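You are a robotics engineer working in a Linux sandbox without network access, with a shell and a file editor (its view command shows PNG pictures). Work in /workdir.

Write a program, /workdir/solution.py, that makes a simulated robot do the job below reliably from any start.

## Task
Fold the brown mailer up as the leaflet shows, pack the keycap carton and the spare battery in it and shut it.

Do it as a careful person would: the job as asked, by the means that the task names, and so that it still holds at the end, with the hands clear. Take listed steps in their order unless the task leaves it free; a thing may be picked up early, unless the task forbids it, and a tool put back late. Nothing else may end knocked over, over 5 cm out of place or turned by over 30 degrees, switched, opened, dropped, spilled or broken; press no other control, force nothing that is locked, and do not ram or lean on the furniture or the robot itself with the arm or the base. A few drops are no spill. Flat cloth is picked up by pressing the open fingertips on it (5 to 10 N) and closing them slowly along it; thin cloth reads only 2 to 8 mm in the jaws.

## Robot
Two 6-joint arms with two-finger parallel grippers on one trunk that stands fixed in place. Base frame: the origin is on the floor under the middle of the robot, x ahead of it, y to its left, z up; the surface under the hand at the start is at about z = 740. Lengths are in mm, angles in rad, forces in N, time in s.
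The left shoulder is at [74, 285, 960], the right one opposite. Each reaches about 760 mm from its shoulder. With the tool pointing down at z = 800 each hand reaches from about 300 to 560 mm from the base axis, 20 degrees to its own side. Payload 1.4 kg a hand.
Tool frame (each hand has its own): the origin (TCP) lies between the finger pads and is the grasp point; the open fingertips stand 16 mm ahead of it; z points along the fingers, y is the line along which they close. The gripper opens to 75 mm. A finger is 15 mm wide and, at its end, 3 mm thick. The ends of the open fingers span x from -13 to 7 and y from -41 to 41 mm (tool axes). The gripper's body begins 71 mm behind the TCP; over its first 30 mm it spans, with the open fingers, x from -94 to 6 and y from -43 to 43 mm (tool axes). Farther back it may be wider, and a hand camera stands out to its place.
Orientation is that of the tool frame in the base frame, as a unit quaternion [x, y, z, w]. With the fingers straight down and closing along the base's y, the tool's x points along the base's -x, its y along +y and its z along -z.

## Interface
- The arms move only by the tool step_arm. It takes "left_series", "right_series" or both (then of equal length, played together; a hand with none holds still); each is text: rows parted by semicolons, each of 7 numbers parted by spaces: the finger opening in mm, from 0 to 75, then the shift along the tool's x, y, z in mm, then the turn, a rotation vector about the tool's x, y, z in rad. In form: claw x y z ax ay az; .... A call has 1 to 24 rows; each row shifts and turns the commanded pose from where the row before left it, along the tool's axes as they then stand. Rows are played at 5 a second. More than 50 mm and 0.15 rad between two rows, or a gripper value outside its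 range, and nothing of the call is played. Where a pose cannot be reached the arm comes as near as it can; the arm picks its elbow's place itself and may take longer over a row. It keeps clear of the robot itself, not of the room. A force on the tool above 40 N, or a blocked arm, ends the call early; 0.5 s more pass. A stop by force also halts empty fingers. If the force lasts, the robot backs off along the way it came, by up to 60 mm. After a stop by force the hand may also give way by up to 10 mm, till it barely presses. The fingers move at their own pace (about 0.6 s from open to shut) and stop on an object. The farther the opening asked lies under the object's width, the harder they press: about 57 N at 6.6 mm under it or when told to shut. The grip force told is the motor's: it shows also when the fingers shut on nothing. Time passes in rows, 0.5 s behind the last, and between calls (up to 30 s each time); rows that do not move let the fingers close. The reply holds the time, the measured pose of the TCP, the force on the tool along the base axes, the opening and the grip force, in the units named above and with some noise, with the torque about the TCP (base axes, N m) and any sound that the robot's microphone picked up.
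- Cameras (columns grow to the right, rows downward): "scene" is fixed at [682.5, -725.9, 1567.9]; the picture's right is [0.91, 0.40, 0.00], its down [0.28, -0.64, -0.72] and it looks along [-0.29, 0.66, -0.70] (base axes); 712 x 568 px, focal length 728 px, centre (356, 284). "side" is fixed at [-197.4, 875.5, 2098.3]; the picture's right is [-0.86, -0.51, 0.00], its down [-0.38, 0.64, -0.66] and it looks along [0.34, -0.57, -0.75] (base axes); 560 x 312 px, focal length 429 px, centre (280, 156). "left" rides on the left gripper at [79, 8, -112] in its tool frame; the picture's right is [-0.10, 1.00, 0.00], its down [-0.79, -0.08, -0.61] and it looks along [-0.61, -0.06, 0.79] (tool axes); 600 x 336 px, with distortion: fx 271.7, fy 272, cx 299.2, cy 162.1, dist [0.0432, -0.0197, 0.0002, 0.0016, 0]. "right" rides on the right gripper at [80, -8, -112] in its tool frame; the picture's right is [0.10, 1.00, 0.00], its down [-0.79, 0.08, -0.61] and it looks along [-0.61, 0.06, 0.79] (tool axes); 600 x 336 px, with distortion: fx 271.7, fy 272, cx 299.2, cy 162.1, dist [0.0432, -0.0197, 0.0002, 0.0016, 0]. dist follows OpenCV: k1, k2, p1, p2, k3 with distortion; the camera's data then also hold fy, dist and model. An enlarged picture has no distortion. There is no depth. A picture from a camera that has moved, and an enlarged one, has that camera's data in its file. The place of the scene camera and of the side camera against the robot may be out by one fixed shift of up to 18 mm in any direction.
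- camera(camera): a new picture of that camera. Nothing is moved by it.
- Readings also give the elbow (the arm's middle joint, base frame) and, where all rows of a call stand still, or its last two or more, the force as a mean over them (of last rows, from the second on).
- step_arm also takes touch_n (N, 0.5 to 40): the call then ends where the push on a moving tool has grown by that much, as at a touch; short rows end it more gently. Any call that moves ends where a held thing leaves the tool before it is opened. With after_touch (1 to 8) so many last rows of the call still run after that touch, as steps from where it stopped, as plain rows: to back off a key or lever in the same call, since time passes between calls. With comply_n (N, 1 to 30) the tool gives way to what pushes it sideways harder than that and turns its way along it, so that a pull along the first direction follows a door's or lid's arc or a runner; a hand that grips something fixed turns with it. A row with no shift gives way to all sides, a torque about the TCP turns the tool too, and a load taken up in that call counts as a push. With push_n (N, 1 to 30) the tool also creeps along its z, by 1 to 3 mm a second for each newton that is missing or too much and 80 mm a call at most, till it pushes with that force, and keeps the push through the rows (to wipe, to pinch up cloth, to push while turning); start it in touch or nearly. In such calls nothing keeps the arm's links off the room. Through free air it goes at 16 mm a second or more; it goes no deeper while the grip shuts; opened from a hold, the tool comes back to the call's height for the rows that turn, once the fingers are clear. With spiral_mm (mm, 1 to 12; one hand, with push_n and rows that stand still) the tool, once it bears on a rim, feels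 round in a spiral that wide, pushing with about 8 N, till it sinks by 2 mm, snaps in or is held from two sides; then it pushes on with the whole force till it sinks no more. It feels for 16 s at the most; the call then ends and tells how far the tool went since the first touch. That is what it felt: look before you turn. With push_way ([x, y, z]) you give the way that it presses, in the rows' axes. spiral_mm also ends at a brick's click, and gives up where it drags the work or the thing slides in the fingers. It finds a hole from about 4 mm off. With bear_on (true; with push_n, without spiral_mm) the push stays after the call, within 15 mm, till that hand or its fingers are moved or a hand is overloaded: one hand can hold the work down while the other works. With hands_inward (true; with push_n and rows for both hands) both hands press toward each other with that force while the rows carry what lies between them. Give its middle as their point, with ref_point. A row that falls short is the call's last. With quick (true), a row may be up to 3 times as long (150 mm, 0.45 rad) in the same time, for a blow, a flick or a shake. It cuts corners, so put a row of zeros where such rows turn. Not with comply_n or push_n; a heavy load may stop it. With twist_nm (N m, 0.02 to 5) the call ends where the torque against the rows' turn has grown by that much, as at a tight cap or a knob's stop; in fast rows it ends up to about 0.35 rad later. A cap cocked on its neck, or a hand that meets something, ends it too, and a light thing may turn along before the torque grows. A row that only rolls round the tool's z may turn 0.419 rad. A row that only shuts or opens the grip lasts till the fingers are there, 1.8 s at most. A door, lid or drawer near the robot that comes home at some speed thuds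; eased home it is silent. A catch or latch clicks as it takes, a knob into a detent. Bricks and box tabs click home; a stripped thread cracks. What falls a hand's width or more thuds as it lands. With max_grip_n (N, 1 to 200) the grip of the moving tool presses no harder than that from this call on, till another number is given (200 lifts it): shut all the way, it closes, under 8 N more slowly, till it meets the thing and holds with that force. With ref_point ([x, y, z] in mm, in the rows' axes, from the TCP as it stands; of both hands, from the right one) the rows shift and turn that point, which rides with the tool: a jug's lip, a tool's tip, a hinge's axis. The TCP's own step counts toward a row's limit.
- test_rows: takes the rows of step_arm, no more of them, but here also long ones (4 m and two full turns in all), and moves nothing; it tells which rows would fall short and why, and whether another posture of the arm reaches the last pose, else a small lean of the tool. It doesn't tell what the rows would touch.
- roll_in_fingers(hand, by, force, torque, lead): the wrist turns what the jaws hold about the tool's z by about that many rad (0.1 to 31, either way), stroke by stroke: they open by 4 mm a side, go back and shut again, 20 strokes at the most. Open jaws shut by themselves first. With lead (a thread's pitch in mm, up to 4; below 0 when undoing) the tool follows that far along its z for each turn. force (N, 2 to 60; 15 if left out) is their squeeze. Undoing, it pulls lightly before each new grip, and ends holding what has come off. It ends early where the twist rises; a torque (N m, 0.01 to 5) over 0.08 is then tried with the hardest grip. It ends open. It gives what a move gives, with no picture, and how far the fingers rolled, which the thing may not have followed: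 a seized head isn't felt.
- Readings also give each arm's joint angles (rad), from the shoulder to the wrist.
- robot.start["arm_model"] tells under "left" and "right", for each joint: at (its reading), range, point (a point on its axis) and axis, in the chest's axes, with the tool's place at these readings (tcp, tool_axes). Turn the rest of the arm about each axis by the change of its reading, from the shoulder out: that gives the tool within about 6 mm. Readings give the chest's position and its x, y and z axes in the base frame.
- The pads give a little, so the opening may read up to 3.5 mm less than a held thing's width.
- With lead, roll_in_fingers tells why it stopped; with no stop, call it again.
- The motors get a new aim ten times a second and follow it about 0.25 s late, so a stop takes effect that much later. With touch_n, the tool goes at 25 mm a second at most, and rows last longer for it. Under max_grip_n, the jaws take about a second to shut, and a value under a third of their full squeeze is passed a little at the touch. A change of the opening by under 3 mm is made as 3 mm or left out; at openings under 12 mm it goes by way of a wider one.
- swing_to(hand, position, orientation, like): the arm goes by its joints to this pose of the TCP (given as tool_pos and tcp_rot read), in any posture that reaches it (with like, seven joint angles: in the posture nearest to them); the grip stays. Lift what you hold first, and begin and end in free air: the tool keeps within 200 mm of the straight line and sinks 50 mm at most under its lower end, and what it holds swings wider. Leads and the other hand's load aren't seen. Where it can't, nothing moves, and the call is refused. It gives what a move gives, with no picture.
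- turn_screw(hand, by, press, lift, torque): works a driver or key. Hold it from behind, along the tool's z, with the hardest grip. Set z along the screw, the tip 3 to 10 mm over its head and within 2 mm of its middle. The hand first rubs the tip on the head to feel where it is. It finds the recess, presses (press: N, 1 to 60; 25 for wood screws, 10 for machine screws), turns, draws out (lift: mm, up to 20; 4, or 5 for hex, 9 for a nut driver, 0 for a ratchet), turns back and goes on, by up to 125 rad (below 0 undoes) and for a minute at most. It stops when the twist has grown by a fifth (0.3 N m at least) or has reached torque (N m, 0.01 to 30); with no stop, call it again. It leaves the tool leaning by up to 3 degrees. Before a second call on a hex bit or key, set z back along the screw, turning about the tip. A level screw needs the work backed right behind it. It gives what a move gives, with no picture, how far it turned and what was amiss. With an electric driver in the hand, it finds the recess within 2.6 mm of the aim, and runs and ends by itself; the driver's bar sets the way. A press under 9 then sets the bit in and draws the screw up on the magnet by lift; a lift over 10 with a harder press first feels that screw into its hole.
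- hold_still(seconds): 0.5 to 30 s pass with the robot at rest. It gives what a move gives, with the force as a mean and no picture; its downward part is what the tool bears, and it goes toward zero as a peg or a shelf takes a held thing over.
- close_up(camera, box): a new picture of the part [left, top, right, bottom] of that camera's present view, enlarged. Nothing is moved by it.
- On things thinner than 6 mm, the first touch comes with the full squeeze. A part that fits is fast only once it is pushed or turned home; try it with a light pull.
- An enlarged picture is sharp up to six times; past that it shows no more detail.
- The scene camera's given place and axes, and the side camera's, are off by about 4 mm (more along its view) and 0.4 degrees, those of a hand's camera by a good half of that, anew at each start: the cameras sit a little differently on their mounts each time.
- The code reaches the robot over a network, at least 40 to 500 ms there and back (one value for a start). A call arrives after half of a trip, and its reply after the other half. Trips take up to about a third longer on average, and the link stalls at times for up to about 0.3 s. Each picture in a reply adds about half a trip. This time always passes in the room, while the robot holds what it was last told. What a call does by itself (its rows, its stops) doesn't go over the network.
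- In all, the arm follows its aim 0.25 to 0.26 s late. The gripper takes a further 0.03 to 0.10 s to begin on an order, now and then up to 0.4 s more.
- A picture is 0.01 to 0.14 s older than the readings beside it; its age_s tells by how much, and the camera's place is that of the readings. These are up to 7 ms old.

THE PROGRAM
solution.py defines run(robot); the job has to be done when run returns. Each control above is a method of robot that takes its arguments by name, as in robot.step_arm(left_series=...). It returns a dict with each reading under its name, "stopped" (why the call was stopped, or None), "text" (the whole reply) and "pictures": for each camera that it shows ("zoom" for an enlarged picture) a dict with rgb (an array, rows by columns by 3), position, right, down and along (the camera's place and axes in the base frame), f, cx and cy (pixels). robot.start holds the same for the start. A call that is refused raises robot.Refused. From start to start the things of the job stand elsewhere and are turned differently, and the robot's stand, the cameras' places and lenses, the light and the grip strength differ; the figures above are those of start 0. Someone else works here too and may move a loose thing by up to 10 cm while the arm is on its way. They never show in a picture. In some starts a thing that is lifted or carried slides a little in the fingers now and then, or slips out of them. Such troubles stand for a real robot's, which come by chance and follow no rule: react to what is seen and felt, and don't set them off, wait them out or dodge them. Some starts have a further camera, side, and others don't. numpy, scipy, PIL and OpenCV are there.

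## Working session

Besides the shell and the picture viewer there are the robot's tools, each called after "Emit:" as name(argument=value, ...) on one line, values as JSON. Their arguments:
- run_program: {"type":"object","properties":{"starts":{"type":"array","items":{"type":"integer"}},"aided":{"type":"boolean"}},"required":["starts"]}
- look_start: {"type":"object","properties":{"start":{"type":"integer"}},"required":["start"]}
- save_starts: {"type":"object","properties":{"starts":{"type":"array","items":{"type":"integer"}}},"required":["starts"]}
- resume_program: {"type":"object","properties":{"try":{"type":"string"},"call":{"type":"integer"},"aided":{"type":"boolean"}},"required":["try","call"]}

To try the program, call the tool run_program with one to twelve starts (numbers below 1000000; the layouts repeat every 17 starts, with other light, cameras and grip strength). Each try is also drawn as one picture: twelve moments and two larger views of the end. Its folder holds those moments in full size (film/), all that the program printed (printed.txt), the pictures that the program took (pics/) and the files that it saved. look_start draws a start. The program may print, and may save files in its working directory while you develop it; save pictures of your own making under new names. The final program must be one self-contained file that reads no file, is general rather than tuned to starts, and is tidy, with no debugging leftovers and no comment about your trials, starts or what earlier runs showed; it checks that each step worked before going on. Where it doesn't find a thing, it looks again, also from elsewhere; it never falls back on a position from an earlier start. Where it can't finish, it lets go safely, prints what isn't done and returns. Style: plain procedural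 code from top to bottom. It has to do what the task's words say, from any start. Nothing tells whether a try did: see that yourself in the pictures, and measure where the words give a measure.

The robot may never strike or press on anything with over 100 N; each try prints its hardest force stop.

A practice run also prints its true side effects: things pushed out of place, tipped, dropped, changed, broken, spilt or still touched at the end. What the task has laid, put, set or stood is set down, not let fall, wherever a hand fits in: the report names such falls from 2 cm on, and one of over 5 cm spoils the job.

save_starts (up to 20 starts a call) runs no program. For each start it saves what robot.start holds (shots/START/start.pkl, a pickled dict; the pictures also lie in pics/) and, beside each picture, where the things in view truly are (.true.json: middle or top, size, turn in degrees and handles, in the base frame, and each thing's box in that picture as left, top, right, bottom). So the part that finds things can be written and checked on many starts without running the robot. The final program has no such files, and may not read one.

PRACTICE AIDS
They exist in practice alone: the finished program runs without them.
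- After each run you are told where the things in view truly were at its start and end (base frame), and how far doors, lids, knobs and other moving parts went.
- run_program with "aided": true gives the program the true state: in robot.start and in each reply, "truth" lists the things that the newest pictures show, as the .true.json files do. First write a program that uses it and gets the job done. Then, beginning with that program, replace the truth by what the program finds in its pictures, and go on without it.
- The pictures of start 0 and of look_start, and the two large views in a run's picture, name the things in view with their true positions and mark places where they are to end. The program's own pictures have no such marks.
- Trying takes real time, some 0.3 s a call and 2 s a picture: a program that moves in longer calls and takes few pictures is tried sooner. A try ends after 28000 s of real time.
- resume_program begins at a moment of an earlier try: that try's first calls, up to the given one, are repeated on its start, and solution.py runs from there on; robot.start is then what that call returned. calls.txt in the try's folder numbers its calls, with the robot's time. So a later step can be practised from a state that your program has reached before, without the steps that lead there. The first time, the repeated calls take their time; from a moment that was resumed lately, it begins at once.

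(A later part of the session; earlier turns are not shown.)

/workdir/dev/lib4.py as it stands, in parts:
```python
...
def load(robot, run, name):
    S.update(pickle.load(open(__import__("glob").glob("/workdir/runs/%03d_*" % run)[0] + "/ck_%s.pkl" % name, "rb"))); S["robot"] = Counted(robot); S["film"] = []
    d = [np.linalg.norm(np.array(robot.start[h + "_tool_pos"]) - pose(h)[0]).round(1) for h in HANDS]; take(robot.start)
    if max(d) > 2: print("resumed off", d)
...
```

```bash
cd /workdir; cat dev/vis0.py dev/vis1.py dev/a4.py dev/a5.py dev/a7.py; cat dev/e20.py dev/e24.py dev/e27.py; cat dev/b.sh dev/p.sh dev/show.py dev/t2.py dev/dry.py
```

```text
import cv2
from scipy.ndimage import map_coordinates
HALF = [(0,-103.6),(5.5,-105),(9.3,-109),(10.8,-114.7),(86,-114.7),(86,-112.9),(109.8,-111.4),(135,-97),(135,-60.4),(131.8,-57),(131.8,-55.4),
        (150.3,-55.4),(150.5,-51.6),(215.3,-48.4),(215.3,-38),(218,-36),(218,-21),(215.3,-19),(215.3,19),(218,21),(218,36),(215.3,38),(215.3,48.4),(150.5,51.6),(150.3,55.4),
        (131.8,55.4),(131.8,57),(135,60.4),(135,97),(109.8,111.4),(86,112.9),(86,116),(78,116),(78,118),(86,119.5),(94,123.5),(102,130),(110,138.5),(120,150.5),(129,162.3),(129,195.2),(78.2,213.3),(77.8,220.3),
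        (73,220.3),(73,252),(71.3,261),(66.5,268.5),(59,273.5),(50,275.3),(0,275.3)]
OUT = np.array(HALF + [(-x, y) for x, y in HALF[-2:0:-1]], float)
def outline_samples(step=5):
    P, N = [], []
    for a, b in zip(OUT, np.roll(OUT, -1, 0)):
        L = np.linalg.norm(b - a)
        if L < 6: continue
        n = max(1, int(L / step)); t = (b - a) / L
        for k in range(n): P.append([*(a + (b - a) * (k + .5) / n), 3]); N.append([t[1], -t[0], 0])
    return np.array(P), np.array(N)
def lookup(img, uv):
    sh = uv.shape[:-1]; m = uv.reshape(1, -1, 2).astype("f4")
    if m.shape[1] > 30000: 
        k = (-m.shape[1]) % 1000; m = np.concatenate([m, m[:, :k]], 1).reshape(-1, 1000, 2)
    o = cv2.remap(img, m[..., 0] - .5, m[..., 1] - .5, cv2.INTER_LINEAR, borderMode=cv2.BORDER_REPLICATE)
    return o.reshape(-1, *img.shape[2:])[:int(np.prod(sh))].reshape(*sh, *img.shape[2:])
import cv2
from scipy.optimize import least_squares
SLOTS = [[(sx * x, sy * y) for x, y in ((79.6, 17.2), (84.3, 17.2), (84.3, 39.8), (79.6, 39.8))][::-sx * sy] for sx in (-1, 1) for sy in (-1, 1)]
def panel_table():
    """points along every panel's rim with their outward directions, and a 1 mm mask of its face"""
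    table = {}
    for n, (parent, at, out, outline) in PANELS.items():
        creases = [PANELS[m][1:3] for m in PANELS if m == n and parent or PANELS[m][0] == n]
        P, N, C = [], [], []
        for ring in [outline] + (SLOTS if n == "base" else []):
            ring = np.array(ring, float)
            for a, b in zip(ring, np.roll(ring, -1, 0)):
                L = np.linalg.norm(b - a)
                if L < 4: continue
                t = (b - a) / L; k = max(1, int(L / 4))
                crease = any(abs((a - c) @ o) + abs((b - c) @ o) < .5 for c, o in creases)
                for i in range(k): P.append([*(a + (b - a) * (i + .5) / k), 1.5]); N.append([t[1], -t[0], 0]); C.append(crease)
        mask = np.zeros((420, 460), "u1"); cv2.fillPoly(mask, [np.round((np.array(outline) + [230, 130]) * 8).astype("i4")], 1, shift=3)
        table[n] = (np.array(P), np.array(N, float), np.array(C), mask)
    return table
RIMS = panel_table()
def placed(box, angle):
    R = rot([0, 0, np.radians(box[2])]); p = np.array([box[0], box[1], 740.])
    return {n: (R @ Q, R @ t + p) for n, (Q, t) in folded(angle).items()}
def hidden(T, eye, P, margin=4.):
    out = np.zeros(len(P), bool); D = P - eye; L = np.linalg.norm(D, axis=1)
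    for n, (Q, t) in T.items():
        e = Q.T @ (eye - t) - [0, 0, 1.5]; d = D @ Q
        s = -e[2] / np.where(abs(d[:, 2]) < 1e-6, 1e-6, d[:, 2]); u = np.clip(e[:2] + s[:, None] * d[:, :2] + [230.5, 130.5], 0, [459, 419]).astype(int)
        out |= (s > 0) & ((1 - s) * L > margin) & (abs(e[2] + d[:, 2]) > 1.6) & (RIMS[n][3][u[:, 1], u[:, 0]] > 0)
    return out
def rim_points(T, eye, names=None):
    """the card's cut edges that can be seen from eye: panel, flat point, flat direction along the edge, kind"""
    ids, P, D, K = [], [], [], []
    for i, n in enumerate(PANELS):
        if names is not None and n not in names: continue
        p, nn, crease, _ = RIMS[n]; Q, t = T[n]; e = Q.T @ (eye - t); near = np.sign(e[2] - 1.5)
        facing = ((e - p) * nn).sum(1) > 0
        for side, use in ((near, ~crease), (-near, ~crease & facing)):
            ids += [i] * use.sum(); P.append(p[use] + [0, 0, 1.5 * side]); D.append(np.cross(UP, nn[use])); K.append((facing[use] * (1 if side == near else 2)))
    ids, P, D, K = np.array(ids), np.vstack(P), np.vstack(D), np.concatenate(K)
    ok = ~hidden(T, eye, to_world(T, ids, P))
    return ids[ok], P[ok], D[ok], K[ok]
def to_world(T, ids, P):
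    Q = np.array([T[n][0] for n in PANELS]); t = np.array([T[n][1] for n in PANELS])
    return np.einsum("nij,nj->ni", Q[ids], P) + t[ids]
def lookup(img, uv):
    m = uv.reshape(-1, 2).astype("f4") - .5; n = len(m); m = np.vstack([m, np.zeros((-n % 500, 2), "f4")]).reshape(-1, 500, 2)
    o = cv2.remap(img, m[..., 0], m[..., 1], cv2.INTER_LINEAR, borderMode=cv2.BORDER_REPLICATE)
    return o.reshape(-1, *img.shape[2:])[:n].reshape(*uv.shape[:-1], *img.shape[2:])
def prepare(pic):
    rgb = pic["rgb"].astype("f4"); g = cv2.GaussianBlur(np.log(rgb + 8), (0, 0), .7)
    pic["feat"] = np.dstack([g.mean(2), 6 * (g[..., 0] - g[..., 1]), 4 * (g[..., 1] - g[..., 2])]).astype("f4")
    dark = cv2.morphologyEx((rgb.max(2) < 85).astype("u1"), cv2.MORPH_OPEN, np.ones((7, 7)))
    pic["arm"] = cv2.dilate(dark, np.ones((9, 9))).astype("f4")
    return pic
def shifted(pic, x, about):
    R = rot(np.radians(x[3:])); o = dict(pic); o["position"] = about + R @ (pic["position"] - about) + x[:3]
    for k in ("right", "down", "along"): o[k] = R @ pic[k]
    return o
def in_view(pic, P, uv):
    d = P - pic["position"]; H, W = pic["rgb"].shape[:2]
    return (d @ pic["along"] > .55 * np.linalg.norm(d, axis=1)) & (uv[:, 0] > 4) & (uv[:, 0] < W - 4) & (uv[:, 1] > 4) & (uv[:, 1] < H - 4)
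def match(pic, T, sg):
    """where the picture shows an edge near each of the model's, within about sg pixels"""
    ids, P, D, K = rim_points(T, pic["position"]); W = to_world(T, ids, P); uv = project(pic, W)
    ok = in_view(pic, W, uv); ok[ok] = lookup(pic["arm"], uv[ok]) < .1
    ids, P, D, K, uv = ids[ok], P[ok], D[ok], K[ok], uv[ok]
    t = project(pic, to_world(T, ids, P + D)) - uv; t /= np.linalg.norm(t, axis=1)[:, None] + 1e-9; n = np.c_[t[:, 1], -t[:, 0]]
    o = np.arange(-np.ceil(3 * sg) - 1, np.ceil(3 * sg) + 1.1, .5); pts = uv[:, None] + o[None, :, None] * n[:, None]
    pr = sum(lookup(pic["feat"], pts + k * t[:, None]) for k in (-2, 0, 2)) / 3
    sc = np.linalg.norm(pr[:, 4:] - pr[:, :-4], axis=2) * (lookup(pic["arm"], pts[:, 2:-2]) < .1); o = o[2:-2]
    sc = np.minimum(sc, .5) ** 2; sc = (sc / (sc.max(1, keepdims=True) + .01)) ** 1.5
    w = sc * np.exp(-.5 * (o / sg) ** 2); tot = w.sum(1)
    return ids, P, n, uv + ((w * o).sum(1) / (tot + 1e-9))[:, None] * n, np.sqrt(tot / (tot + .3))
def draw(pic, T, scale=2):
    im = cv2.resize(np.ascontiguousarray(pic["rgb"][:, :, ::-1]), None, fx=scale, fy=scale, interpolation=cv2.INTER_CUBIC)
    ids, P, D, K = rim_points(T, pic["position"]); W = to_world(T, ids, P); uv = project(pic, W); ok = in_view(pic, W, uv)
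    for (u, v), k in zip(uv[ok], K[ok]): cv2.circle(im, (int(u * scale), int(v * scale)), 1, [(0, 255, 0), (255, 0, 0), (0, 0, 255)][k], -1)
    return im
exec(open('dev/lib0.py').read()); exec(open('dev/vis0.py').read())
from scipy.optimize import least_squares
from scipy.ndimage import gaussian_filter1d
s=pickle.load(open('shots/0/start.pkl','rb')); load_arms(s)
C=pickle.load(open('runs/006_start0/cal.pkl','rb'))
bp=np.array([357.2,-96.3,740]); bR=rot([0,0,np.radians(-88.3)])
P,N=outline_samples(4)
# slots and gaps: dark features
ex=[];en=[]
for sx in (-1,1):
  for sy in (-1,1):
    for y in (21,26,31,36): ex+=[[sx*79.6,sy*y,3],[sx*84.3,sy*y,3]]; en+=[[sx,0,0],[-sx,0,0]]
    ex+=[[sx*82,sy*17.2,3],[sx*82,sy*39.8,3]]; en+=[[0,sy,0],[0,-sy,0]]
P=np.r_[P,ex];N=np.r_[N,en]
Pw=P@bR.T+bp; Nw=N@bR.T
def moved(pic,x,c):
    R=rot(x[3:]); o=dict(pic); o['position']=c+R@(pic['position']-c)+x[:3]
    for k in ('right','down','along'): o[k]=R@pic[k]
    return o
ims=[];res=[]
for h,qc,q,(p,R),pic in C:
    lg=np.log(pic['rgb'].astype('f4')+8); g=cv2.GaussianBlur(lg,(0,0),.7)
    feat=np.dstack([g.mean(2),6*(g[...,0]-g[...,1]),4*(g[...,1]-g[...,2])]).astype('f4')
    hand=cv2.morphologyEx((pic['rgb'].max(2)<85).astype('u1'),cv2.MORPH_OPEN,np.ones((7,7))); hand=cv2.dilate(hand,np.ones((9,9))).astype('f4')
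    x=np.zeros(6); c=p+R[:,2]*16
    x[3:]=np.radians([1,-2.3,1.2] if h=='left' else [0,-.8,-1.4])
    for sg in (4,4,3,3,2,2,1.5,1,1,.7,.7):
        rng_=np.ceil(3*sg)
        pc=moved(pic,x,c); uv=project(pc,Pw); T=np.cross([0,0,1],Nw); t=project(pc,Pw+T)-uv; t/=np.linalg.norm(t,axis=1)[:,None]
        n=np.c_[t[:,1],-t[:,0]]; n*=np.sign(((project(pc,Pw+Nw)-uv)*n).sum(1))[:,None]
        d=Pw-pc['position']; cosang=(d@pc['along'])/np.linalg.norm(d,axis=1)
        ok=(cosang>.55)&(uv[:,0]>4)&(uv[:,0]<596)&(uv[:,1]>4)&(uv[:,1]<332)
        o=np.arange(-rng_-1,rng_+1.1,.5); pts=uv[:,None]+o[None,:,None]*n[:,None]
        pr=sum(lookup(feat,pts+k*t[:,None]) for k in (-2,0,2))/3; hm=lookup(hand,pts)
        dd=pr[:,4:]-pr[:,:-4]; oo=o[2:-2]
        face=((Nw*d).sum(1)<0)[:,None]
        sc=np.where(face,np.maximum(-dd[...,0],0),np.maximum(-dd[...,1]+.5*dd[...,0],0))
        sc=sc*(hm[:,2:-2]<.1); sc=(sc/(sc.max(1,keepdims=True)+.05))**3
        w=sc*np.exp(-.5*(oo/sg)**2); W=w.sum(1); ok&=(hm[:,len(o)//2]<.1)
        off=(w*oo).sum(1)/(W+1e-9); wt=np.sqrt(W/(W+.3))
        tgt=uv+off[:,None]*n
        f=lambda x: np.r_[((project(moved(pic,x,c),Pw[ok])-tgt[ok])*n[ok]).sum(1)*wt[ok],x[:3]/20,x[3:]/.2]
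        r=least_squares(f,x,loss='soft_l1',f_scale=sg/2,x_scale=[1,1,1,.005,.005,.005]); x=r.x
    cov=np.linalg.inv(r.jac.T@r.jac)*.5**2
    print(h,ok.sum(),'%.2f'%np.mean(wt[ok]),'tip err',x[:3],'sd',np.sqrt(np.diag(cov))[:3],'rot',np.degrees(x[3:]),'q',np.round(np.degrees(q)),np.degrees(qc-q))
    res.append((h,qc,q,p,R,x,cov))
pickle.dump(res,open('dev/cal0.pkl','wb'))
exec(open('dev/lib0.py').read())
from scipy.optimize import least_squares
np.set_printoptions(precision=2)
s=pickle.load(open('shots/0/start.pkl','rb')); load_arms(s)
res=pickle.load(open('dev/cal0.pkl','rb')); del res[19]
def grav(h,q):
    p,R,pts,axs=fk(h,q,True)
    ms=[(1,1.2,(pts[1]+pts[2])/2),(2,1.0,(pts[2]+pts[3])/2),(3,.4,pts[3]),(4,.4,pts[4]),(5,.7,pts[5]+R[:,2]*30)]
    return np.array([sum(m*9.81e-3*np.dot(axs[j],np.cross(c-pts[j],[0,0,-1])) for k,m,c in ms if k>=j) for j in range(6)])
for name,use in (('offs',[0]),('offs+cam',[0,3]),('offs+sag+cam',[0,1,3]),('offs+sag+back+cam',[0,1,2,3]),('offs+back+cam',[0,2,3])):
    def pred(x,h,qc,q):
        k=HANDS.index(h); y=x[k*24:k*24+24].reshape(4,6)*np.array([[i in use] for i in range(4)])
        p0,R0=fk(h,q); p,R=fk(h,q+np.radians(y[0]+y[1]*grav(h,q)+y[2]*np.tanh(np.degrees(qc-q)/.2)))
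        p=p+R@y[3,:3]; R=R@rot(np.radians(y[3,3:]))
        return np.r_[p+R[:,2]*16-p0-R0[:,2]*16+np.r_[x[48:50],0]+np.cross([0,0,np.radians(x[50])],p-[357,-96,0]),rotvec(R@R0.T)+[0,0,np.radians(x[50])]]
    def f(x):
        r=[(pred(x,h,qc,q)-e)/np.r_[.5,.5,.5,.002,.002,.002] for h,qc,q,p,R,e,cov in res]
        pr=np.r_[[2]*6,[.3]*6,[.3]*6,[2,2,2,.4,.4,.4]]
        return np.r_[np.concatenate(r),x[:48]/np.r_[pr,pr],x[48:]/.4]
    r=least_squares(f,np.zeros(51)); e=r.fun[:len(res)*6].reshape(-1,6)*np.r_[.5,.5,.5,[np.degrees(.002)]*3]
    print(name,'rms',e.std(0),'max',abs(e).max(0)); print(r.x[:24].reshape(4,6)[use]); print(r.x[24:48].reshape(4,6)[use],r.x[48:])
print(grav('left',res[0][2]),grav('left',res[2][2]))
import sys,glob
for f in ('lib0','lib4','st0','box','vis1'): exec(open('/workdir/dev/%s.py'%f).read())
load_arms(ARM0); np.set_printoptions(precision=2)
off={h:np.radians(OFF0[k]) for k,h in enumerate(HANDS)}
def truth_state(tr):
    T={t['name']:t for t in tr}; b=T.get('brown mailer')
    return (np.r_[b['centre'][:2],b['yaw']]+BIAS if b else None), {NAMES.get(n[13:],n):t['now'] for n,t in T.items() if 'now' in t}
def corrected(pic,h,st):
    q,ps,g=st[h]; q=ik(h,*ps,q)[0]; p,R=fk(h,q+off[h]); Q=R@ps[1].T; o=dict(pic)
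    o['position']=p+Q@(np.array(pic['position'])-ps[0])
    for k in ('right','down','along'): o[k]=Q@np.array(pic[k])
    return prepare(o),p,R
if __name__=='__main__':
  ims=[]
  for tag,c,pic,tr,st in pickle.load(open(glob.glob('runs/%03d_*'%int(sys.argv[1]))[0]+'/film.pkl','rb')):
    if c not in HANDS: continue
    box,ang=truth_state(tr); pic,p,R=corrected(pic,c,st); T=placed(box,ang); tip=p+R@[6,31,16] ; x=np.zeros(6)
    for sg in (5,4,4,3,3,2,2,1.5,1,1,.7,.7):
        ids,P,n,tgt,w=match(shifted(pic,x,tip),T,sg); W=to_world(T,ids,P)
        r=least_squares(lambda x:np.r_[((project(shifted(pic,x,tip),W)-tgt)*n).sum(1)*w,x[:3]/20,x[3:]/10],x,loss='soft_l1',f_scale=sg/2); x=r.x
    B=rot([0,0,np.radians(box[2])])
    print(tag,len(w),'%.2f'%w.mean(),'dtip',B.T@x[:3],'rot',B.T@x[3:],'sd',np.sqrt(np.diag(np.linalg.inv(r.jac.T@r.jac)))[:3]*.5,'tip',B.T@(tip+x[:3]-[box[0],box[1],740]))
    ims.append(draw(shifted(pic,x,tip),T))
  cv2.imwrite('pics/v.png',np.vstack([ims[int(i)] for i in sys.argv[2:]]))
PH = np.array([-28, 0, 2.]); RH = ori(180, -32, -3)
def walls_in():
    R = ori(0, 35, 5)
    def E(wall, X=100, dy=5, f=0, lid=None):
        Q, t = folded(dict(back=wall, lid=ang("lid") if lid is None else lid))["lid"]
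        return way(Q @ [X, 205, 1.5] + t + [0, dy, -18], R, 0, F=-f * Y_)
    b = ang("back")
    move(work=[E(b, 190, 25), E(b, 100, 25)]); truth("behind wing", upd=False)
    expect(back=78); move(mm=12, work=[E(b), E(78, f=.5)]); expect(back=92); move(mm=12, work=[E(92, f=1.5)]); truth("back in", upd=False)
    expect(back=82); move(mm=15, work=[E(75), E(75, 190)])
    R = ori(0, 35, -8)
    def Q(a, r, off, f=0, X=60):
        c, s = cs(a); u = UP * s - Y_ * c; t = UP * c + Y_ * s
        return way([X, -54, 1.5] + u * r + t * off, R, 0, F=t * f)
    move(work=[way([190, -20, 90], R), Q(55, 55, -8, X=140), Q(55, 50, -8)]); expect(front=90)
    move(mm=12, work=[Q(75, 48, -6, 1), Q(90, 48, -6, 3)]); truth("front in", upd=False)
    expect(front=85); move(mm=15, work=[Q(60, 50, -8), Q(55, 55, -8, X=140), way([200, -30, 80], R)]); truth("walls in", ("work", "scene"))
def flap_up():
    K = lambda f, n=4: way(PH, RH, F=[f, 0, -16], n=n)
    def P(a, fr, ft, rock, yaw, deep=0, r=127., dz=0, g=62, fz=0, back=7, **k):
        R = pad(X_, back, rock, yaw); c, s = cs(a); u = UP * s + X_ * c; t = UP * c - X_ * s
        return way([88.3, -12, dz] + u * r, R, g, face(R, X_, g / 2) + [6.5, 0, -deep], t * ft - u * fr + UP * fz, pad=1, **k)
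    move(work=[P(0, 0, 0, 0, -9, r=137, dz=45), P(0, 0, 0, 0, -9, r=137, dz=6)])
    w = P(0, 0, 0, 0, -9, r=135, dz=-3, mm=4); move(work=[w]); z = where("work", w["at"])[2] - .5; print("table", z)
    move(hold=[K(3, 6)], work=[P(0, 0, 0, 0, -9, r=133, dz=z, n=1), P(0, 3, 0, 0, -9, dz=z, fz=-1, n=3), P(0, 6, 0, 0, -9, dz=z, fz=-1.5, n=3)]); truth("touch", upd=False, at=w["at"])
    move(work=[P(0, 6, 0, 24, -9, dz=z, fz=-3, n=8)]); truth("rocked", upd=False, at=w["at"])
    move(work=[P(0, 6, 0, 24, 4, dz=z, fz=-2, n=5)]); truth("yawed", upd=False, at=w["at"])
    expect(outer=30); move(work=[P(4, 5, .8, 24, 4, 5, n=3), P(14, 4, 1.4, 24, 4, 5, n=4), P(30, 3, 1.5, 24, 4, 5, n=5)]); truth("flap 30", upd=False, at=w["at"])
    expect(outer=55); move(work=[P(55, 1.5, 1.5, 26, 0, 10, n=6)]); truth("flap 55", upd=False); need(**{"outer" + "RL"[S["side"] < 0]: (30, 99)})
    expect(outer=80); move(hold=[K(1)], work=[P(85, 0, 1.5, 26, 0, 14, r=124, back=12, n=6)]); truth("flap 85", ("work", "scene"), upd=False)
    expect(outer=60); move(work=[P(65, 0, 0, 26, 0, 14, r=126, back=12, mm=15), P(50, 0, 0, 26, 0, 0, r=150, back=12, mm=15)])
    expect(outer=45); move(work=[way([215, 0, 130], ori(-90, 25, -25), 0)]); truth("flap rest", ("work", "scene"))
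def roll_in():
    K = lambda f, n=4: way(PH, RH, F=[f, 0, -16], n=n)
    def T(x, z, lx, g=0, F=(0, 0), **k):
        R = ori(-90, lx, -25); return way([x, 4, z], R, g, face(R, -X_, g / 2), [F[0], 0, F[1]], pad=1, **k)
    def O(a, r, lx, f):
        c, s = cs(a); return T(88.3 + r * c + 4 * s, 1.5 + r * s - 4 * c, lx, 0, (-f * s, f * c))
    def I(phi, lx, g, F, r=45):
        c, s = cs(phi); return T(88.3 - 6.8 * min(1, phi / 150) - r * s + 2 * c, 62.5 + r * c + 2 * s, lx, g, F)
    a = ang("outer")
    move(work=[O(a - 22, 135, 28, 0), O(a - 14, 105, 28, 0)])
    expect(outer=88); move(mm=12, work=[O(a, 105, 28, 1), O(70, 105, 25, 1.6), O(90, 106, 22, 2)]); truth("outer 90", ("work", "scene"), upd=False)
    expect(outer=90, top=30, inner=15); move(mm=10, work=[I(20, 18, 12, (-3.3, -1.2)), I(45, 14, 45, (-2.5, -2.5))]); truth("roll 45", ("work", "scene"), upd=False)
    expect(top=55, inner=35); move(mm=10, work=[I(65, 12, 64, (-1.5, -3.2)), I(90, 12, 62, (0, -3.5))]); truth("roll 90", ("work", "scene"), upd=False)
    expect(top=70, inner=50); move(mm=8, work=[I(105, 11, 56, (-1, -3.4)), I(120, 10, 50, (-1.5, -3))]); truth("roll 120", ("work", "scene"), upd=False)
    expect(top=80, inner=70); move(mm=8, work=[I(135, 9, 42, (-2, -2.5)), I(150, 8, 32, (-2.5, -2))]); truth("roll 150", ("work", "scene"), upd=False)
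    expect(top=90, inner=90); move(mm=4, opts=dict(max_grip_n=25), work=[I(165, 5, 21, (-3, -1.5)), I(180, 2, 9, (-3, -1.5)), dict(I(180, 2, 9, (-3, -1.5)), n=4)]); truth("roll 180", ("work", "scene"), upd=False)
    move(work=[T(75, 20, 0, 22, n=4)]); truth("let go", ("work", "scene"), upd=False)
def seq():
    h0, h1, h2 = hold([-46, -3, 2], ori(180, -20, -8), 16, 90)
    move(hold=h2 + [h0, way([-170, -10, 100], ori(180, -25, -8), 0)], work=[way([190, -30, 100], ori(-90, 25, 0), 0), way([170, -10, 100], ori(0, 25, -8), 0)])
    S["side"] = 1; h0, h1, h2 = hold(PH, RH, 16, 90)
    move(hold=[h0] + h1, work=[way([200, 40, 110], ori(0, 35, 5), 0)])
    walls_in(); flap_up(); roll_in()
def main(robot):
    load(robot, 48, 135); seq()
def seq():
    h0, h1, h2 = hold(PH, RH, 16, 90)
    seat()
    move(hold=h2 + [h0, way([-170, -10, 100], ori(180, -25, -8), 0)], work=[way([170, -10, 100], ori(0, 25, -8), 0)]); truth("sides", ("left", "right"))
    z = pick([323.5, 241.5], -19.6, 38, 22); place(47, 4, ori(-90, -10, -22), z + 3, 38)
    move(work=[way([200, -20, 115], ori(-45, 20, -15))])
    S["side"] = 1
    z = pick([336.5, -399.5], -5.6, 50, 0); place(22, 0, ori(0, 0, 0), z, 50)
def main(robot):
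    load(robot, 58, 246); seq()
def seq(**k):
    S["ang"]["lid"] = -18.6
    wings()
    S["side"] = 1; S["ang"].update(lid=-20)
    move(hold=[way([-150, -10, 170], ori(180, -40, -10), 50)], work=[way([200, 0, 200], ori(0, 40, -10), 50)])
    tuck_fold(**k)
    shut()
def main(robot):
    load(robot, 59, 283); seq()
cd /workdir; cat dev/lib0.py dev/lib4.py dev/st0.py dev/box.py dev/steps.py dev/$1.py > solution.py; python3 -c "import ast;ast.parse(open('solution.py').read())"
cd /workdir; date; d=$(ls -d runs/* | tail -1); n=$(wc -c < $d/printed.txt); if [ $n -gt 2900 ]; then head -c $((n-2700)) $d/printed.txt | cut -c1-230; fi; echo; python3 dev/show.py - $1
import pickle,cv2,numpy as np,sys,glob
d=sorted(glob.glob('/workdir/runs/*'))[-1] if len(sys.argv)<2 or sys.argv[1]=='-' else glob.glob('/workdir/runs/%03d_*'%int(sys.argv[1]))[0]
F=pickle.load(open(d+'/film.pkl','rb'))
sel=[F[i] for i in eval(sys.argv[2])] if len(sys.argv)>2 else F
n=len(sel); cols=1 if n==1 else 2 if n<=4 else 3 if n<=9 else 4; W=min(712,1500//cols); H=int(W*.8)
ims=[]
for f in sel:
    im=f[2]['rgb'][:,:,::-1]; s=min(W/im.shape[1],H/im.shape[0]); im=cv2.resize(im,None,fx=s,fy=s,interpolation=cv2.INTER_AREA)
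    c=np.zeros((H,W,3),'u1'); c[:im.shape[0],:im.shape[1]]=im[:H,:W]; cv2.putText(c,f[0],(5,20),0,.6,(0,255,0),2); ims.append(c)
while len(ims)%cols: ims.append(ims[0]*0)
cv2.imwrite('/workdir/pics/v.png',np.vstack([np.hstack(ims[i:i+cols]) for i in range(0,len(ims),cols)]))
print(d,len(F))
import sys
exec(open('/workdir/dev/dry.py').read()); exec(open('/workdir/dev/%s.py'%sys.argv[1]).read())
dry_load(int(sys.argv[2]), sys.argv[3]); FREE=16
if len(sys.argv)>4: exec(sys.argv[4])
seq()
import sys
for f in ('lib0','lib4','st0','box','clear','steps'): exec(open('/workdir/dev/%s.py'%f).read())
load_arms(ARM0)
def dry_start(c=(358.5,-97.5), yaw=-88.6, ang={}):
    S.update(off={h: np.zeros(6) for h in HANDS}, q={h: S["arm"][h]["at"].copy() for h in HANDS}, F={h: ZERO for h in HANDS}, grip={h: 75 for h in HANDS}, side=1, ang=dict(ang), sent={}); set_box(c, yaw)
def dry_load(run, name):
    S.update(pickle.load(open(__import__("glob").glob("/workdir/runs/%03d_*" % run)[0] + "/ck_%s.pkl" % name, "rb")))
FREE = 30
def run_steps(Q, **kw):
    n = max(len(s) for s in Q.values()); lim = {}; near = {}; gp = cg = (999, 0); dqm = (0, 0, ''); zmin = xmin = 999
    tree, N = scene_tree({k: round(v) for k, v in S["ang"].items()})
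    for k in range(n):
        for h, st in Q.items():
            q, dq, g, F = st[min(k, len(st) - 1)]; S["q"][h] = q; S["F"][h] = F; S["grip"][h] = g; S["sent"][h] = q + dq
        if k % 2 and k < n - 1: continue
        X = {}; C = {}
        for h in HANDS:
            q = S["q"][h]; Xw, back = arm_pts(h, q, 2 * round(S["grip"][h] / 2)); X[h] = (Xw - S["bp"]) @ S["bR"]; C[h] = arm_pts(h, S["sent"].get(h, q), 2 * round(S["grip"][h] / 2))[0]
            if h not in Q: continue
            dqm = max(dqm, (np.degrees(np.abs(S["sent"][h] - q).max()), np.degrees(np.linalg.norm(rotvec(fk(h, q)[1] @ fk(h, S["sent"][h])[1].T))), h[0]))
            L = S["arm"][h]["lim"]; qs = S["sent"][h]; m = np.minimum(qs - L[:, 0], L[:, 1] - qs); lim[h] = min(lim.get(h, (9, 0)), (m.min(), m.argmin()))
            zmin = min(zmin, X[h][back > 80, 2].min()); low = C[h][C[h][:, 2] < 915]; xmin = min(xmin, low[:, 0].min() if len(low) else 999)
            if tree:
                d, i = tree.query(X[h][back > FREE], distance_upper_bound=16); ok = np.isfinite(d)
                for p in set(N[i[ok]]): key = h[0] + ":" + p; near[key] = min(near.get(key, (99,)), (d[ok][N[i[ok]] == p].min() - 1.5, k))
        gp = min(gp, (cKDTree(X["left"]).query(X["right"], distance_upper_bound=80)[0].min(), k))
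        cg = min(cg, (cKDTree(C["left"]).query(C["right"], distance_upper_bound=80)[0].min(), k))
    import inspect
    print("  line %d rows %d" % (inspect.stack()[2].lineno, n), " ".join("%s-lim%.2f(j%d)" % (h[0], *v) for h, v in lim.items() if v[0] < .25), "gap%.0f@%d" % gp if gp[0] < 45 else "", "CMD%.0f@%d" % cg if cg[0] < 45 else "", "dq%.1f/%.1f%s" % dqm if dqm[0] > 9.5 or dqm[1] > 16 else "", "z%.0f" % zmin if zmin < 30 else "", "x%.0f" % xmin if xmin < 200 else "", " ".join("%s %.0f@%d" % (k, *v) for k, v in sorted(near.items(), key=lambda t: t[1]) if v[0] < 10))
    return True
def truth(tag, *a, **k): print("[%s]" % tag); return {}
def wait(s): pass
def force(*a): return ZERO
def expect(**a): S["ang"].update({(k + ("R" if S["side"] > 0 else "L") if k not in PANELS else k): v for k, v in a.items()})
def qtrue(h): return S["q"][h]
def need(**k): pass
```

```bash
cd /workdir; ls; ls runs | tail -70 | tr '\n' ' '; ls shots/0 shots/0/pics; cat shots/0/pics/000_scene.true.json | head -c 2500; cat shots/0/pics/000_scene.json; cat shots/0/pics/000_left.json
```

```text
dev
pics
runs
shots
solution.py
start0
tools
002_start16 003_start10 004_start0 005_start0 006_start0 007_start0 008_start6 009_start0 010_start0 011_start0 012_start0 013_start0 014_start0 015_start0 016_start0 017_start0 018_start0 019_start0 020_start0 021_start0 022_start0 023_start0 024_start0 025_start0 026_start0 027_start0 028_start0 029_start0 030_start0 031_start0 032_start0 033_start0 034_start0 035_start0 036_start0 037_start0 038_start0 039_start0 040_start0 041_start0 042_start0 043_start0 044_start0 045_start0 046_start0 047_start0 048_start0 049_start0 050_start0 051_start0 052_start0 053_start0 054_start0 055_start0 056_start0 057_start0 058_start0 059_start0 060_start0 061_start0 062_start0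 063_start0 064_start0 065_start0 066_start0 shots/0:
pics
start.pkl

shots/0/pics:
000_left.json
000_left.png
000_left.true.json
000_right.json
000_right.png
000_right.true.json
000_scene.json
000_scene.png
000_scene.true.json
000_side.json
000_side.png
000_side.true.json
{"time_s": 0.0, "things": [{"name": "brown mailer", "centre": [357.0, -96.0, 741.0], "size": [176.0, 108.0, 3.0], "yaw": -88.0, "tilt": 0, "foot_top_z": [740.0, 743.0], "box": [261, 294, 377, 398]}, {"name": "keycap carton", "centre": [335.0, -398.0, 748.0], "size": [95.0, 50.0, 17.0], "yaw": -5.0, "tilt": 0, "foot_top_z": [740.0, 757.0], "box": [153, 470, 242, 543]}, {"name": "brown mailer inside", "top": [361.0, -96.0, 743.0], "size": [132.0, 81.0], "yaw": -88.0}, {"name": "spare battery", "centre": [322.0, 237.0, 749.0], "size": [70.0, 38.0, 18.0], "yaw": -27.0, "tilt": 0, "foot_top_z": [740.0, 758.0], "box": [364, 189, 405, 222]}, {"name": "brown mailer left front ear", "centre": [271.0, 10.0, 741.0], "handles": [[274.0, 28.0, 741.0]], "moves": "turns", "axis": [1.0, 0.03, 0.0], "pivot": [269.0, -14.0, 741.0], "now": -0.0, "shut_open": [90.0, 0.0], "box": [279, 268, 322, 294]}, {"name": "brown mailer left outer wall", "centre": [354.0, 23.0, 741.0], "moves": "turns", "axis": [1.0, 0.03, 0.0], "pivot": [354.0, -8.0, 741.0], "now": -0.0, "shut_open": [90.0, 0.0], "box": [313, 269, 392, 312]}, {"name": "brown mailer left wall top", "centre": [353.0, 56.0, 741.0], "moves": "turns", "axis": [1.0, 0.03, 0.0], "pivot": [353.0, 53.0, 741.0], "now": 0.0, "shut_open": [90.0, 0.0], "box": [331, 267, 390, 286]}, {"name": "brown mailer left inner wall", "centre": [352.0, 90.0, 741.0], "handles": [[351.0, 112.0, 741.0]], "moves": "turns", "axis": [1.0, 0.03, 0.0], "pivot": [353.0, 60.0, 741.0], "now": 0.0, "shut_open":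 [90.0, 0.0], "box": [332, 245, 401, 284]}, {"name": "brown mailer front wall", "centre": [273.0, -99.0, 741.0], "moves": "turns", "axis": [-0.03, 1.0, 0.0], "pivot": [303.0, -98.0, 741.0], "now": 0.0, "shut_open": [90.0, 0.0], "box": [225, 285, 312, 374]}, {"name": "brown mailer left back ear", "centre": [437.0, 15.0, 741.0], "handles": [[433.0, 33.0, 741.0]], "moves": "turns", "axis": [1.0, 0.03, 0.0], "pivot": [440.0, -9.0, 741.0], "now": 0.0, "shut_open": [90.0, 0.0], "box": [378, 293, 417, 324]}, {"name": "brown mailer back wall", "centre": [442.0, -94.0, 741.0], "moves": "turns", "axis": [0.03, -1.0, 0.0], "pivot": [411.0, -95.0, 741.0], "now": -0.0, "shut_open": [90.0, 0.0], "box": [332, 313, 414, 411]}, {"name": "brown mailer right front ear", "centre": [277.0, -207.0, 741.0], "handles": [[281.0, -225.0, 741.0]], "moves": "turns", "axis": [-1.0, -0.03, 0.0], "pivot": [274.0, -184.0, 741.0], "now": -0.0, "shut_open": [90.0, 0.0], "box": [219, 36{"position": [682.5, -725.9, 1567.9], "right": [0.9147, 0.4042, 0.0], "down": [0.2816, -0.6373, -0.7174], "along": [-0.29, 0.6561, -0.6967], "f": 728.1, "cx": 356.0, "cy": 284.0, "age_s": 0.023}{"position": [192.9, 30.3, 1064.2], "right": [0.1024, 0.9947, -0.0004], "down": [0.7807, -0.08, 0.6198], "along": [0.6164, -0.0638, -0.7848], "f": 271.7, "cx": 299.2, "cy": 162.1, "fy": 272.0, "dist": [0.0432, -0.0197, 0.0002, 0.0016, 0], "model": "radial", "age_s": 0.046}
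```

```bash
cd /workdir; python3 - <<'E'
import json,glob,pickle,numpy as np
for i in range(17):
    T={}
    for f in glob.glob('shots/%d/pics/*.true.json'%i):
        for t in json.load(open(f))['things']: T[t['name']]=t
    s=pickle.load(open('shots/%d/start.pkl'%i,'rb'))
    o=[(n,t.get('centre'),t.get('size'),t.get('yaw')) for n,t in T.items() if not n.startswith('brown mailer ')]
    print(i,list(s['pictures']),s['chest position'],' | '.join('%s %s %s %s'%(n[:9],[int(x) for x in c],[int(x) for x in z],int(y)) for n,c,z,y in o))
E
python3 - <<'E'
import pickle,glob
for r in (46,47,48,50,51,56,58,59,66):
    F=pickle.load(open(glob.glob('/workdir/runs/%03d_*'%r)[0]+'/film.pkl','rb'))
    print(r,'; '.join('%d:%s/%s'%(i,f[0],f[1][0]) for i,f in enumerate(F)))
E
```

```text
0 ['scene', 'right', 'left', 'side'] [0.1, -0.0, 960.1] brown mai [357, -96, 741] [176, 108, 3] -88 | keycap ca [335, -398, 748] [95, 50, 17] -5 | spare bat [322, 237, 749] [70, 38, 18] -27
1 ['scene', 'right', 'left', 'side'] [0.0, 0.2, 959.8] brown mai [420, -156, 741] [176, 108, 3] -156 | keycap ca [379, -470, 748] [95, 50, 17] -143 | spare bat [287, 200, 749] [70, 38, 18] -117
2 ['scene', 'right', 'left', 'side'] [-0.1, -0.1, 960.0] brown mai [425, -9, 741] [176, 108, 3] -160 | keycap ca [435, -382, 748] [95, 50, 17] 26 | spare bat [436, 187, 749] [70, 38, 18] 63 | test card [80, 540, 850] [105, 74, 0] 3
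3 ['scene', 'right', 'left', 'side'] [0.0, -0.1, 960.0] brown mai [421, -114, 741] [176, 108, 3] -165 | keycap ca [299, -404, 748] [95, 50, 17] 76 | spare bat [291, 126, 749] [70, 38, 18] 150
4 ['scene', 'right', 'left', 'side'] [0.1, 0.1, 959.9] brown mai [448, 54, 741] [176, 108, 3] -148 | keycap ca [401, -377, 748] [95, 50, 17] 19 | spare bat [323, 326, 749] [70, 38, 18] -125
5 ['scene', 'right', 'left', 'side'] [-0.1, -0.0, 960.2] brown mai [495, 5, 741] [176, 108, 3] 118 | keycap ca [457, -424, 748] [95, 50, 17] -98 | spare bat [529, 231, 749] [70, 38, 18] -106 | pass stam [0, 690, 889] [62, 32, 78] 0
6 ['scene', 'right', 'left', 'side'] [0.0, 0.0, 959.9] brown mai [442, -81, 741] [176, 108, 3] -104 | keycap ca [518, -314, 748] [95, 50, 17] -151 | spare bat [382, 221, 749] [70, 38, 18] -62
7 ['scene', 'right', 'left', 'side'] [-0.1, 0.2, 960.0] brown mai [460, 38, 741] [176, 108, 3] -42 | keycap ca [408, -300, 748] [95, 50, 17] -119 | spare bat [399, 402, 749] [70, 38, 18] 17
8 ['scene', 'right', 'left', 'side'] [-0.0, -0.0, 959.9] brown mai [402, -9, 741] [176, 108, 3] -105 | keycap ca [391, -317, 748] [95, 50, 17] 59 | spare bat [389, 332, 749] [70, 38, 18] -72
9 ['scene', 'right', 'left', 'side'] [-0.1, -0.1, 960.0] brown mai [355, -53, 741] [176, 108, 3] -68 | keycap ca [447, -461, 748] [95, 50, 17] 133 | spare bat [586, 277, 749] [70, 38, 18] -61 | test card [80, 540, 850] [105, 74, 0] 3
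10 ['scene', 'right', 'left', 'side'] [0.0, 0.1, 960.1] brown mai [520, 129, 741] [176, 108, 3] 13 | keycap ca [558, -89, 748] [95, 50, 17] 154 | spare bat [177, 440, 749] [70, 38, 18] 56
11 ['scene', 'right', 'left', 'side'] [0.0, 0.1, 960.1] brown mai [321, -63, 741] [176, 108, 3] -106 | keycap ca [354, -374, 748] [95, 50, 17] 54 | spare bat [235, 229, 749] [70, 38, 18] -121
12 ['scene', 'right', 'left', 'side'] [0.0, -0.2, 960.1] brown mai [503, -194, 741] [176, 108, 3] 7 | keycap ca [546, -409, 748] [95, 50, 17] -132 | spare bat [499, 344, 749] [70, 38, 18] 18 | test card [130, 590, 850] [105, 74, 0] 3 | pass stam [0, 690, 889] [62, 32, 78] 0
13 ['scene', 'right', 'left', 'side'] [0.1, -0.2, 960.0] brown mai [412, -75, 741] [176, 108, 3] -77 | keycap ca [502, -425, 748] [95, 50, 17] 17 | spare bat [402, 226, 749] [70, 38, 18] 170
14 ['scene', 'right', 'left', 'side'] [0.1, -0.1, 960.0] brown mai [399, -141, 741] [176, 108, 3] -43 | keycap ca [491, -503, 748] [95, 50, 17] -152 | spare bat [358, 290, 749] [70, 38, 18] 21
15 ['scene', 'right', 'left', 'side'] [-0.1, -0.2, 960.1] brown mai [270, -117, 741] [176, 108, 3] -57 | keycap ca [330, -410, 748] [95, 50, 17] 11 | spare bat [424, 203, 749] [70, 38, 18] -20
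16 ['scene', 'right', 'left', 'side'] [-0.1, 0.1, 959.9] brown mai [351, -102, 741] [176, 108, 3] -50 | keycap ca [431, -441, 748] [95, 50, 17] -159 | spare bat [260, 241, 749] [70, 38, 18] -159
46 0:touch/r; 1:rocked/r; 2:yawed/r; 3:front 30/r; 4:front 55/r; 5:front 90/r; 6:front pressed/r; 7:front held/r; 8:front rest/r; 9:back 22/r; 10:back peak/r; 11:back lifted/r; 12:back pressed/r; 13:back held/r; 14:back rest/r; 15:back rest/s; 16:walls/r; 17:walls/s
47 0:waited/s; 1:waited/s; 2:dragged/r; 3:dragged/r; 4:dragged/r
48 0:bear start/r; 1:bear 35/r; 2:bear 120/r; 3:bear 155/r; 4:bear held/r; 5:bear held/s; 6:bear rest/r; 7:fear start/r; 8:fear 35/r; 9:fear 120/r; 10:fear 155/r; 11:fear held/r; 12:fear held/s; 13:fear rest/r; 14:bear start/l; 15:bear 35/l; 16:bear 120/l; 17:bear 155/l; 18:bear held/l; 19:bear held/s; 20:bear rest/l; 21:fear start/l; 22:fear 35/l; 23:fear 120/l; 24:fear 155/l; 25:fear held/l; 26:fear held/s; 27:fear rest/l
50 0:behind wing/r; 1:back in/r; 2:front in/r; 3:walls in/r; 4:walls in/s; 5:touch/r; 6:rocked/r; 7:yawed/r; 8:flap 30/r; 9:flap 55/r; 10:flap 85/r; 11:flap 85/s; 12:flap rest/r; 13:flap rest/s; 14:outer 90/r; 15:outer 90/s; 16:roll 45/r; 17:roll 45/s; 18:roll 90/r; 19:roll 90/s; 20:roll 120/r; 21:roll 120/s; 22:roll 150/r; 23:roll 150/s; 24:roll 180/r; 25:roll 180/s; 26:let go/r; 27:let go/s
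51 0:outer 90/r; 1:outer 90/s; 2:roll 45/r; 3:roll 45/s; 4:roll 90/r; 5:roll 90/s; 6:roll 120/r; 7:roll 120/s; 8:roll 150/r; 9:roll 150/s; 10:roll 180/r; 11:roll 180/s; 12:let go/r; 13:let go/s
56 0:cage/r; 1:leant/r; 2:leant/s; 3:f2/r; 4:f6/r; 5:f12/r; 6:f12/s; 7:up/r
58 0:touch/l; 1:rocked/l; 2:yawed/l; 3:flap 30/l; 4:flap 55/l; 5:flap 85/l; 6:flap rest/l; 7:flap rest/s; 8:outer 90/l; 9:roll 45/l; 10:roll 90/l; 11:roll 120/l; 12:roll 150/l; 13:pinched/l; 14:halt/l; 15:halt/r; 16:halt/s
59 0:pinched/l; 1:seated/l; 2:up/l; 3:sides/l; 4:sides/r; 5:over/l; 6:down/l; 7:placed/l; 8:placed/s; 9:over/r; 10:down/r; 11:placed/r; 12:placed/s
66 0:behind wing/r; 1:wing 18/r; 2:wing 18/s; 3:wing 35/r; 4:wing 55/r; 5:wing 90/r; 6:wing 120/r; 7:wing peak/r; 8:wing peak/s; 9:wing rest/r; 10:wing rest/s; 11:behind wing/l; 12:wing 18/l; 13:wing 18/s; 14:wing 35/l; 15:wing 55/l; 16:wing 90/l; 17:wing 120/l; 18:wing peak/l; 19:wing peak/s; 20:wing rest/l; 21:wing rest/s; 22:round tuck/l; 23:pinched/l; 24:tuck peak/l; 25:over tuck/l; 26:over tuck/r; 27:taken/l; 28:left out/l; 29:left out/r; 30:116/l; 31:116/r; 32:down/l; 33:down/l; 34:down/l; 35:down/l; 36:down/l; 37:down/l; 38:shut/l; 39:shut/l; 40:shut/l; 41:shut/l; 42:free/l; 43:free/r; 44:end/l; 45:end/r; 46:end/s
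```

```bash
cd /workdir; python3 - <<'E'
import pickle,glob,cv2,numpy as np
sel=[(46,8),(46,14),(46,16),(48,6),(48,13),(50,12),(59,3),(59,11),(66,9)]
ims=[]
for r,i in sel:
    F=pickle.load(open(glob.glob('/workdir/runs/%03d_*'%r)[0]+'/film.pkl','rb'))
    im=cv2.resize(F[i][2]['rgb'][:,:,::-1],(500,280),interpolation=cv2.INTER_AREA).copy(); cv2.putText(im,F[i][0],(5,20),0,.6,(0,255,0),2); ims.append(im)
rows=[np.hstack(ims[i:i+3]) for i in range(0,9,3)]
ims=[]
for r,i in [(46,17),(50,13),(66,21)]:
    F=pickle.load(open(glob.glob('/workdir/runs/%03d_*'%r)[0]+'/film.pkl','rb'))
    ims.append(cv2.resize(F[i][2]['rgb'][:,:,::-1],(500,399),interpolation=cv2.INTER_AREA))
cv2.imwrite('pics/v.png',np.vstack(rows+[np.hstack(ims)]))
print({k:v for k,v in F[i][2].items() if k!='rgb'})
E
```

```text
{'position': array([ 682.5, -725.9, 1567.9]), 'right': array([0.9147, 0.4042, 0.    ]), 'down': array([ 0.2816, -0.6373, -0.7174]), 'along': array([-0.29  ,  0.6561, -0.6967]), 'f': 2385.2, 'cx': 299.5, 'cy': 261.7, 'age_s': 0.021}
```

View /workdir/pics/v.png

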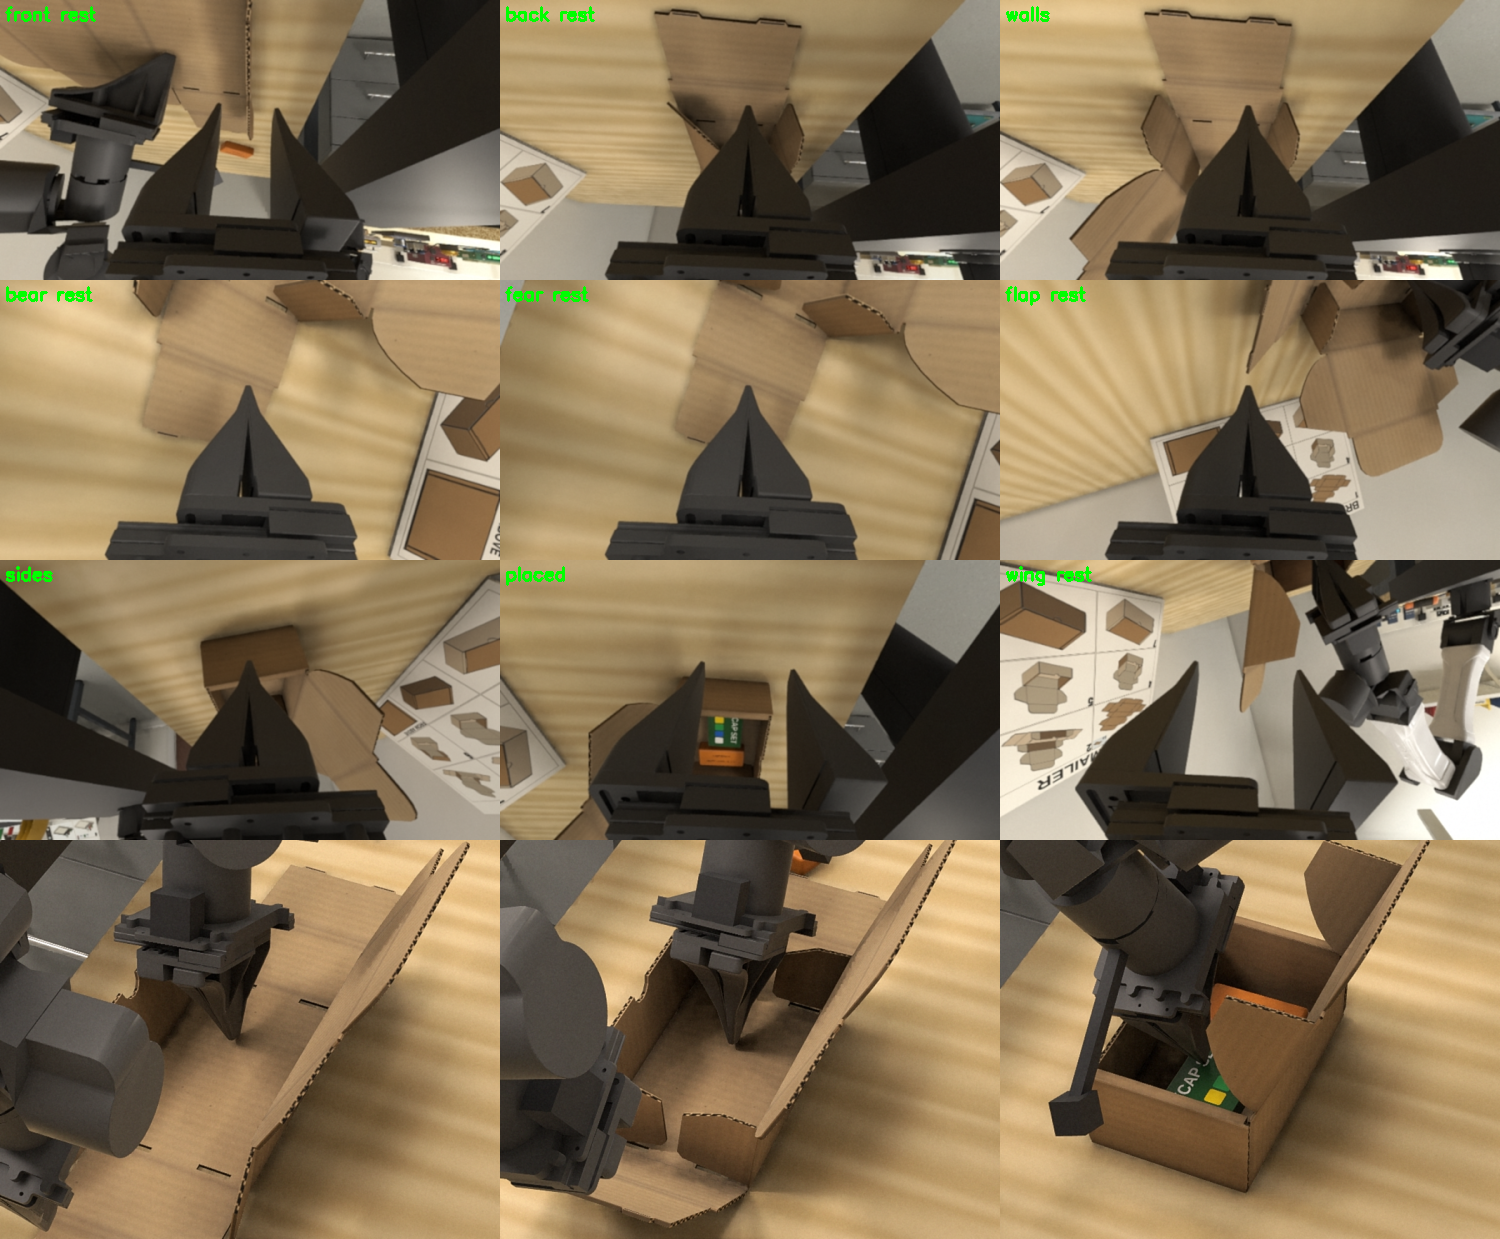

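```bash
cd /workdir; python3 - <<'E'
import json,glob,pickle,numpy as np,cv2
rows=[]
for name in ('keycap carton','spare battery'):
  ims=[]
  for i in range(17):
    s=pickle.load(open('shots/%d/start.pkl'%i,'rb'))
    for cam in ('scene',):
        T={t['name']:t for t in json.load(open('shots/%d/pics/000_%s.true.json'%(i,cam)))['things']}
        if name in T and 'box' in T[name]:
            b=T[name]['box']; c=((b[0]+b[2])/2,(b[1]+b[3])/2)
            ims.append(cv2.resize(cv2.getRectSubPix(np.ascontiguousarray(s['pictures'][cam]['rgb'][:,:,::-1]),(110,110),c),(165,165)))
        else: ims.append(np.zeros((165,165,3),'u1'))
  ims.append(ims[0]*0)
  rows+=[np.hstack(ims[:9]),np.hstack(ims[9:])]
cv2.imwrite('pics/v.png',np.vstack(rows))
for i in range(17):
    s=pickle.load(open('shots/%d/start.pkl'%i,'rb')); print(i,s['left_tool_pos'],s['right_tool_pos'],np.round(s['pictures']['scene']['position']),s['pictures']['scene']['f'])
E
```

```text
0 [273.0, 22.8, 952.7] [261.9, -584.5, 952.7] [ 682. -726. 1568.] 728.1
1 [274.0, -4.0, 954.2] [355.0, -359.1, 953.0] [ 213.  621. 1401.] 626.8
2 [277.6, 439.5, 975.6] [299.7, -145.3, 1023.8] [ 234.  520. 1636.] 776.8
3 [274.0, 9.4, 954.0] [319.3, -341.6, 952.7] [ 606.  331. 1631.] 697.7
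4 [309.3, 122.5, 1002.6] [313.2, -112.1, 953.3] [  99.  684. 1429.] 724.3
5 [273.9, 447.0, 951.8] [305.0, -133.7, 1007.1] [ 403. -707. 1568.] 554.2
6 [270.2, 48.1, 952.6] [237.1, -490.3, 987.9] [ 306.  648. 1342.] 653.0
7 [359.4, 161.8, 953.5] [312.9, -113.0, 992.2] [ 192. -680. 1413.] 734.6
8 [307.8, 127.8, 982.3] [311.2, -118.0, 952.7] [ -38.  897. 1612.] 780.3
9 [286.4, 429.2, 951.6] [280.7, -178.5, 1016.6] [ 161. -750. 1465.] 538.4
10 [309.2, 246.1, 952.1] [301.8, -391.0, 951.9] [ 698. -456. 1580.] 618.1
11 [272.1, 32.7, 953.5] [320.9, -228.9, 977.1] [  80. -799. 1379.] 698.2
12 [372.5, 450.5, 950.8] [216.0, -506.8, 1004.8] [ 266.  605. 1644.] 545.8
13 [271.1, 37.7, 976.9] [224.7, -496.0, 1021.7] [ 141. -809. 1909.] 780.3
14 [300.0, 395.3, 950.2] [340.6, -266.5, 952.9] [ 600.  634. 1482.] 618.0
15 [272.4, 32.3, 953.6] [294.5, -261.8, 1014.6] [ 330.  637. 1345.] 720.6
16 [273.4, 22.2, 953.5] [351.9, -280.5, 953.2] [ 177. -871. 1367.] 663.4
```

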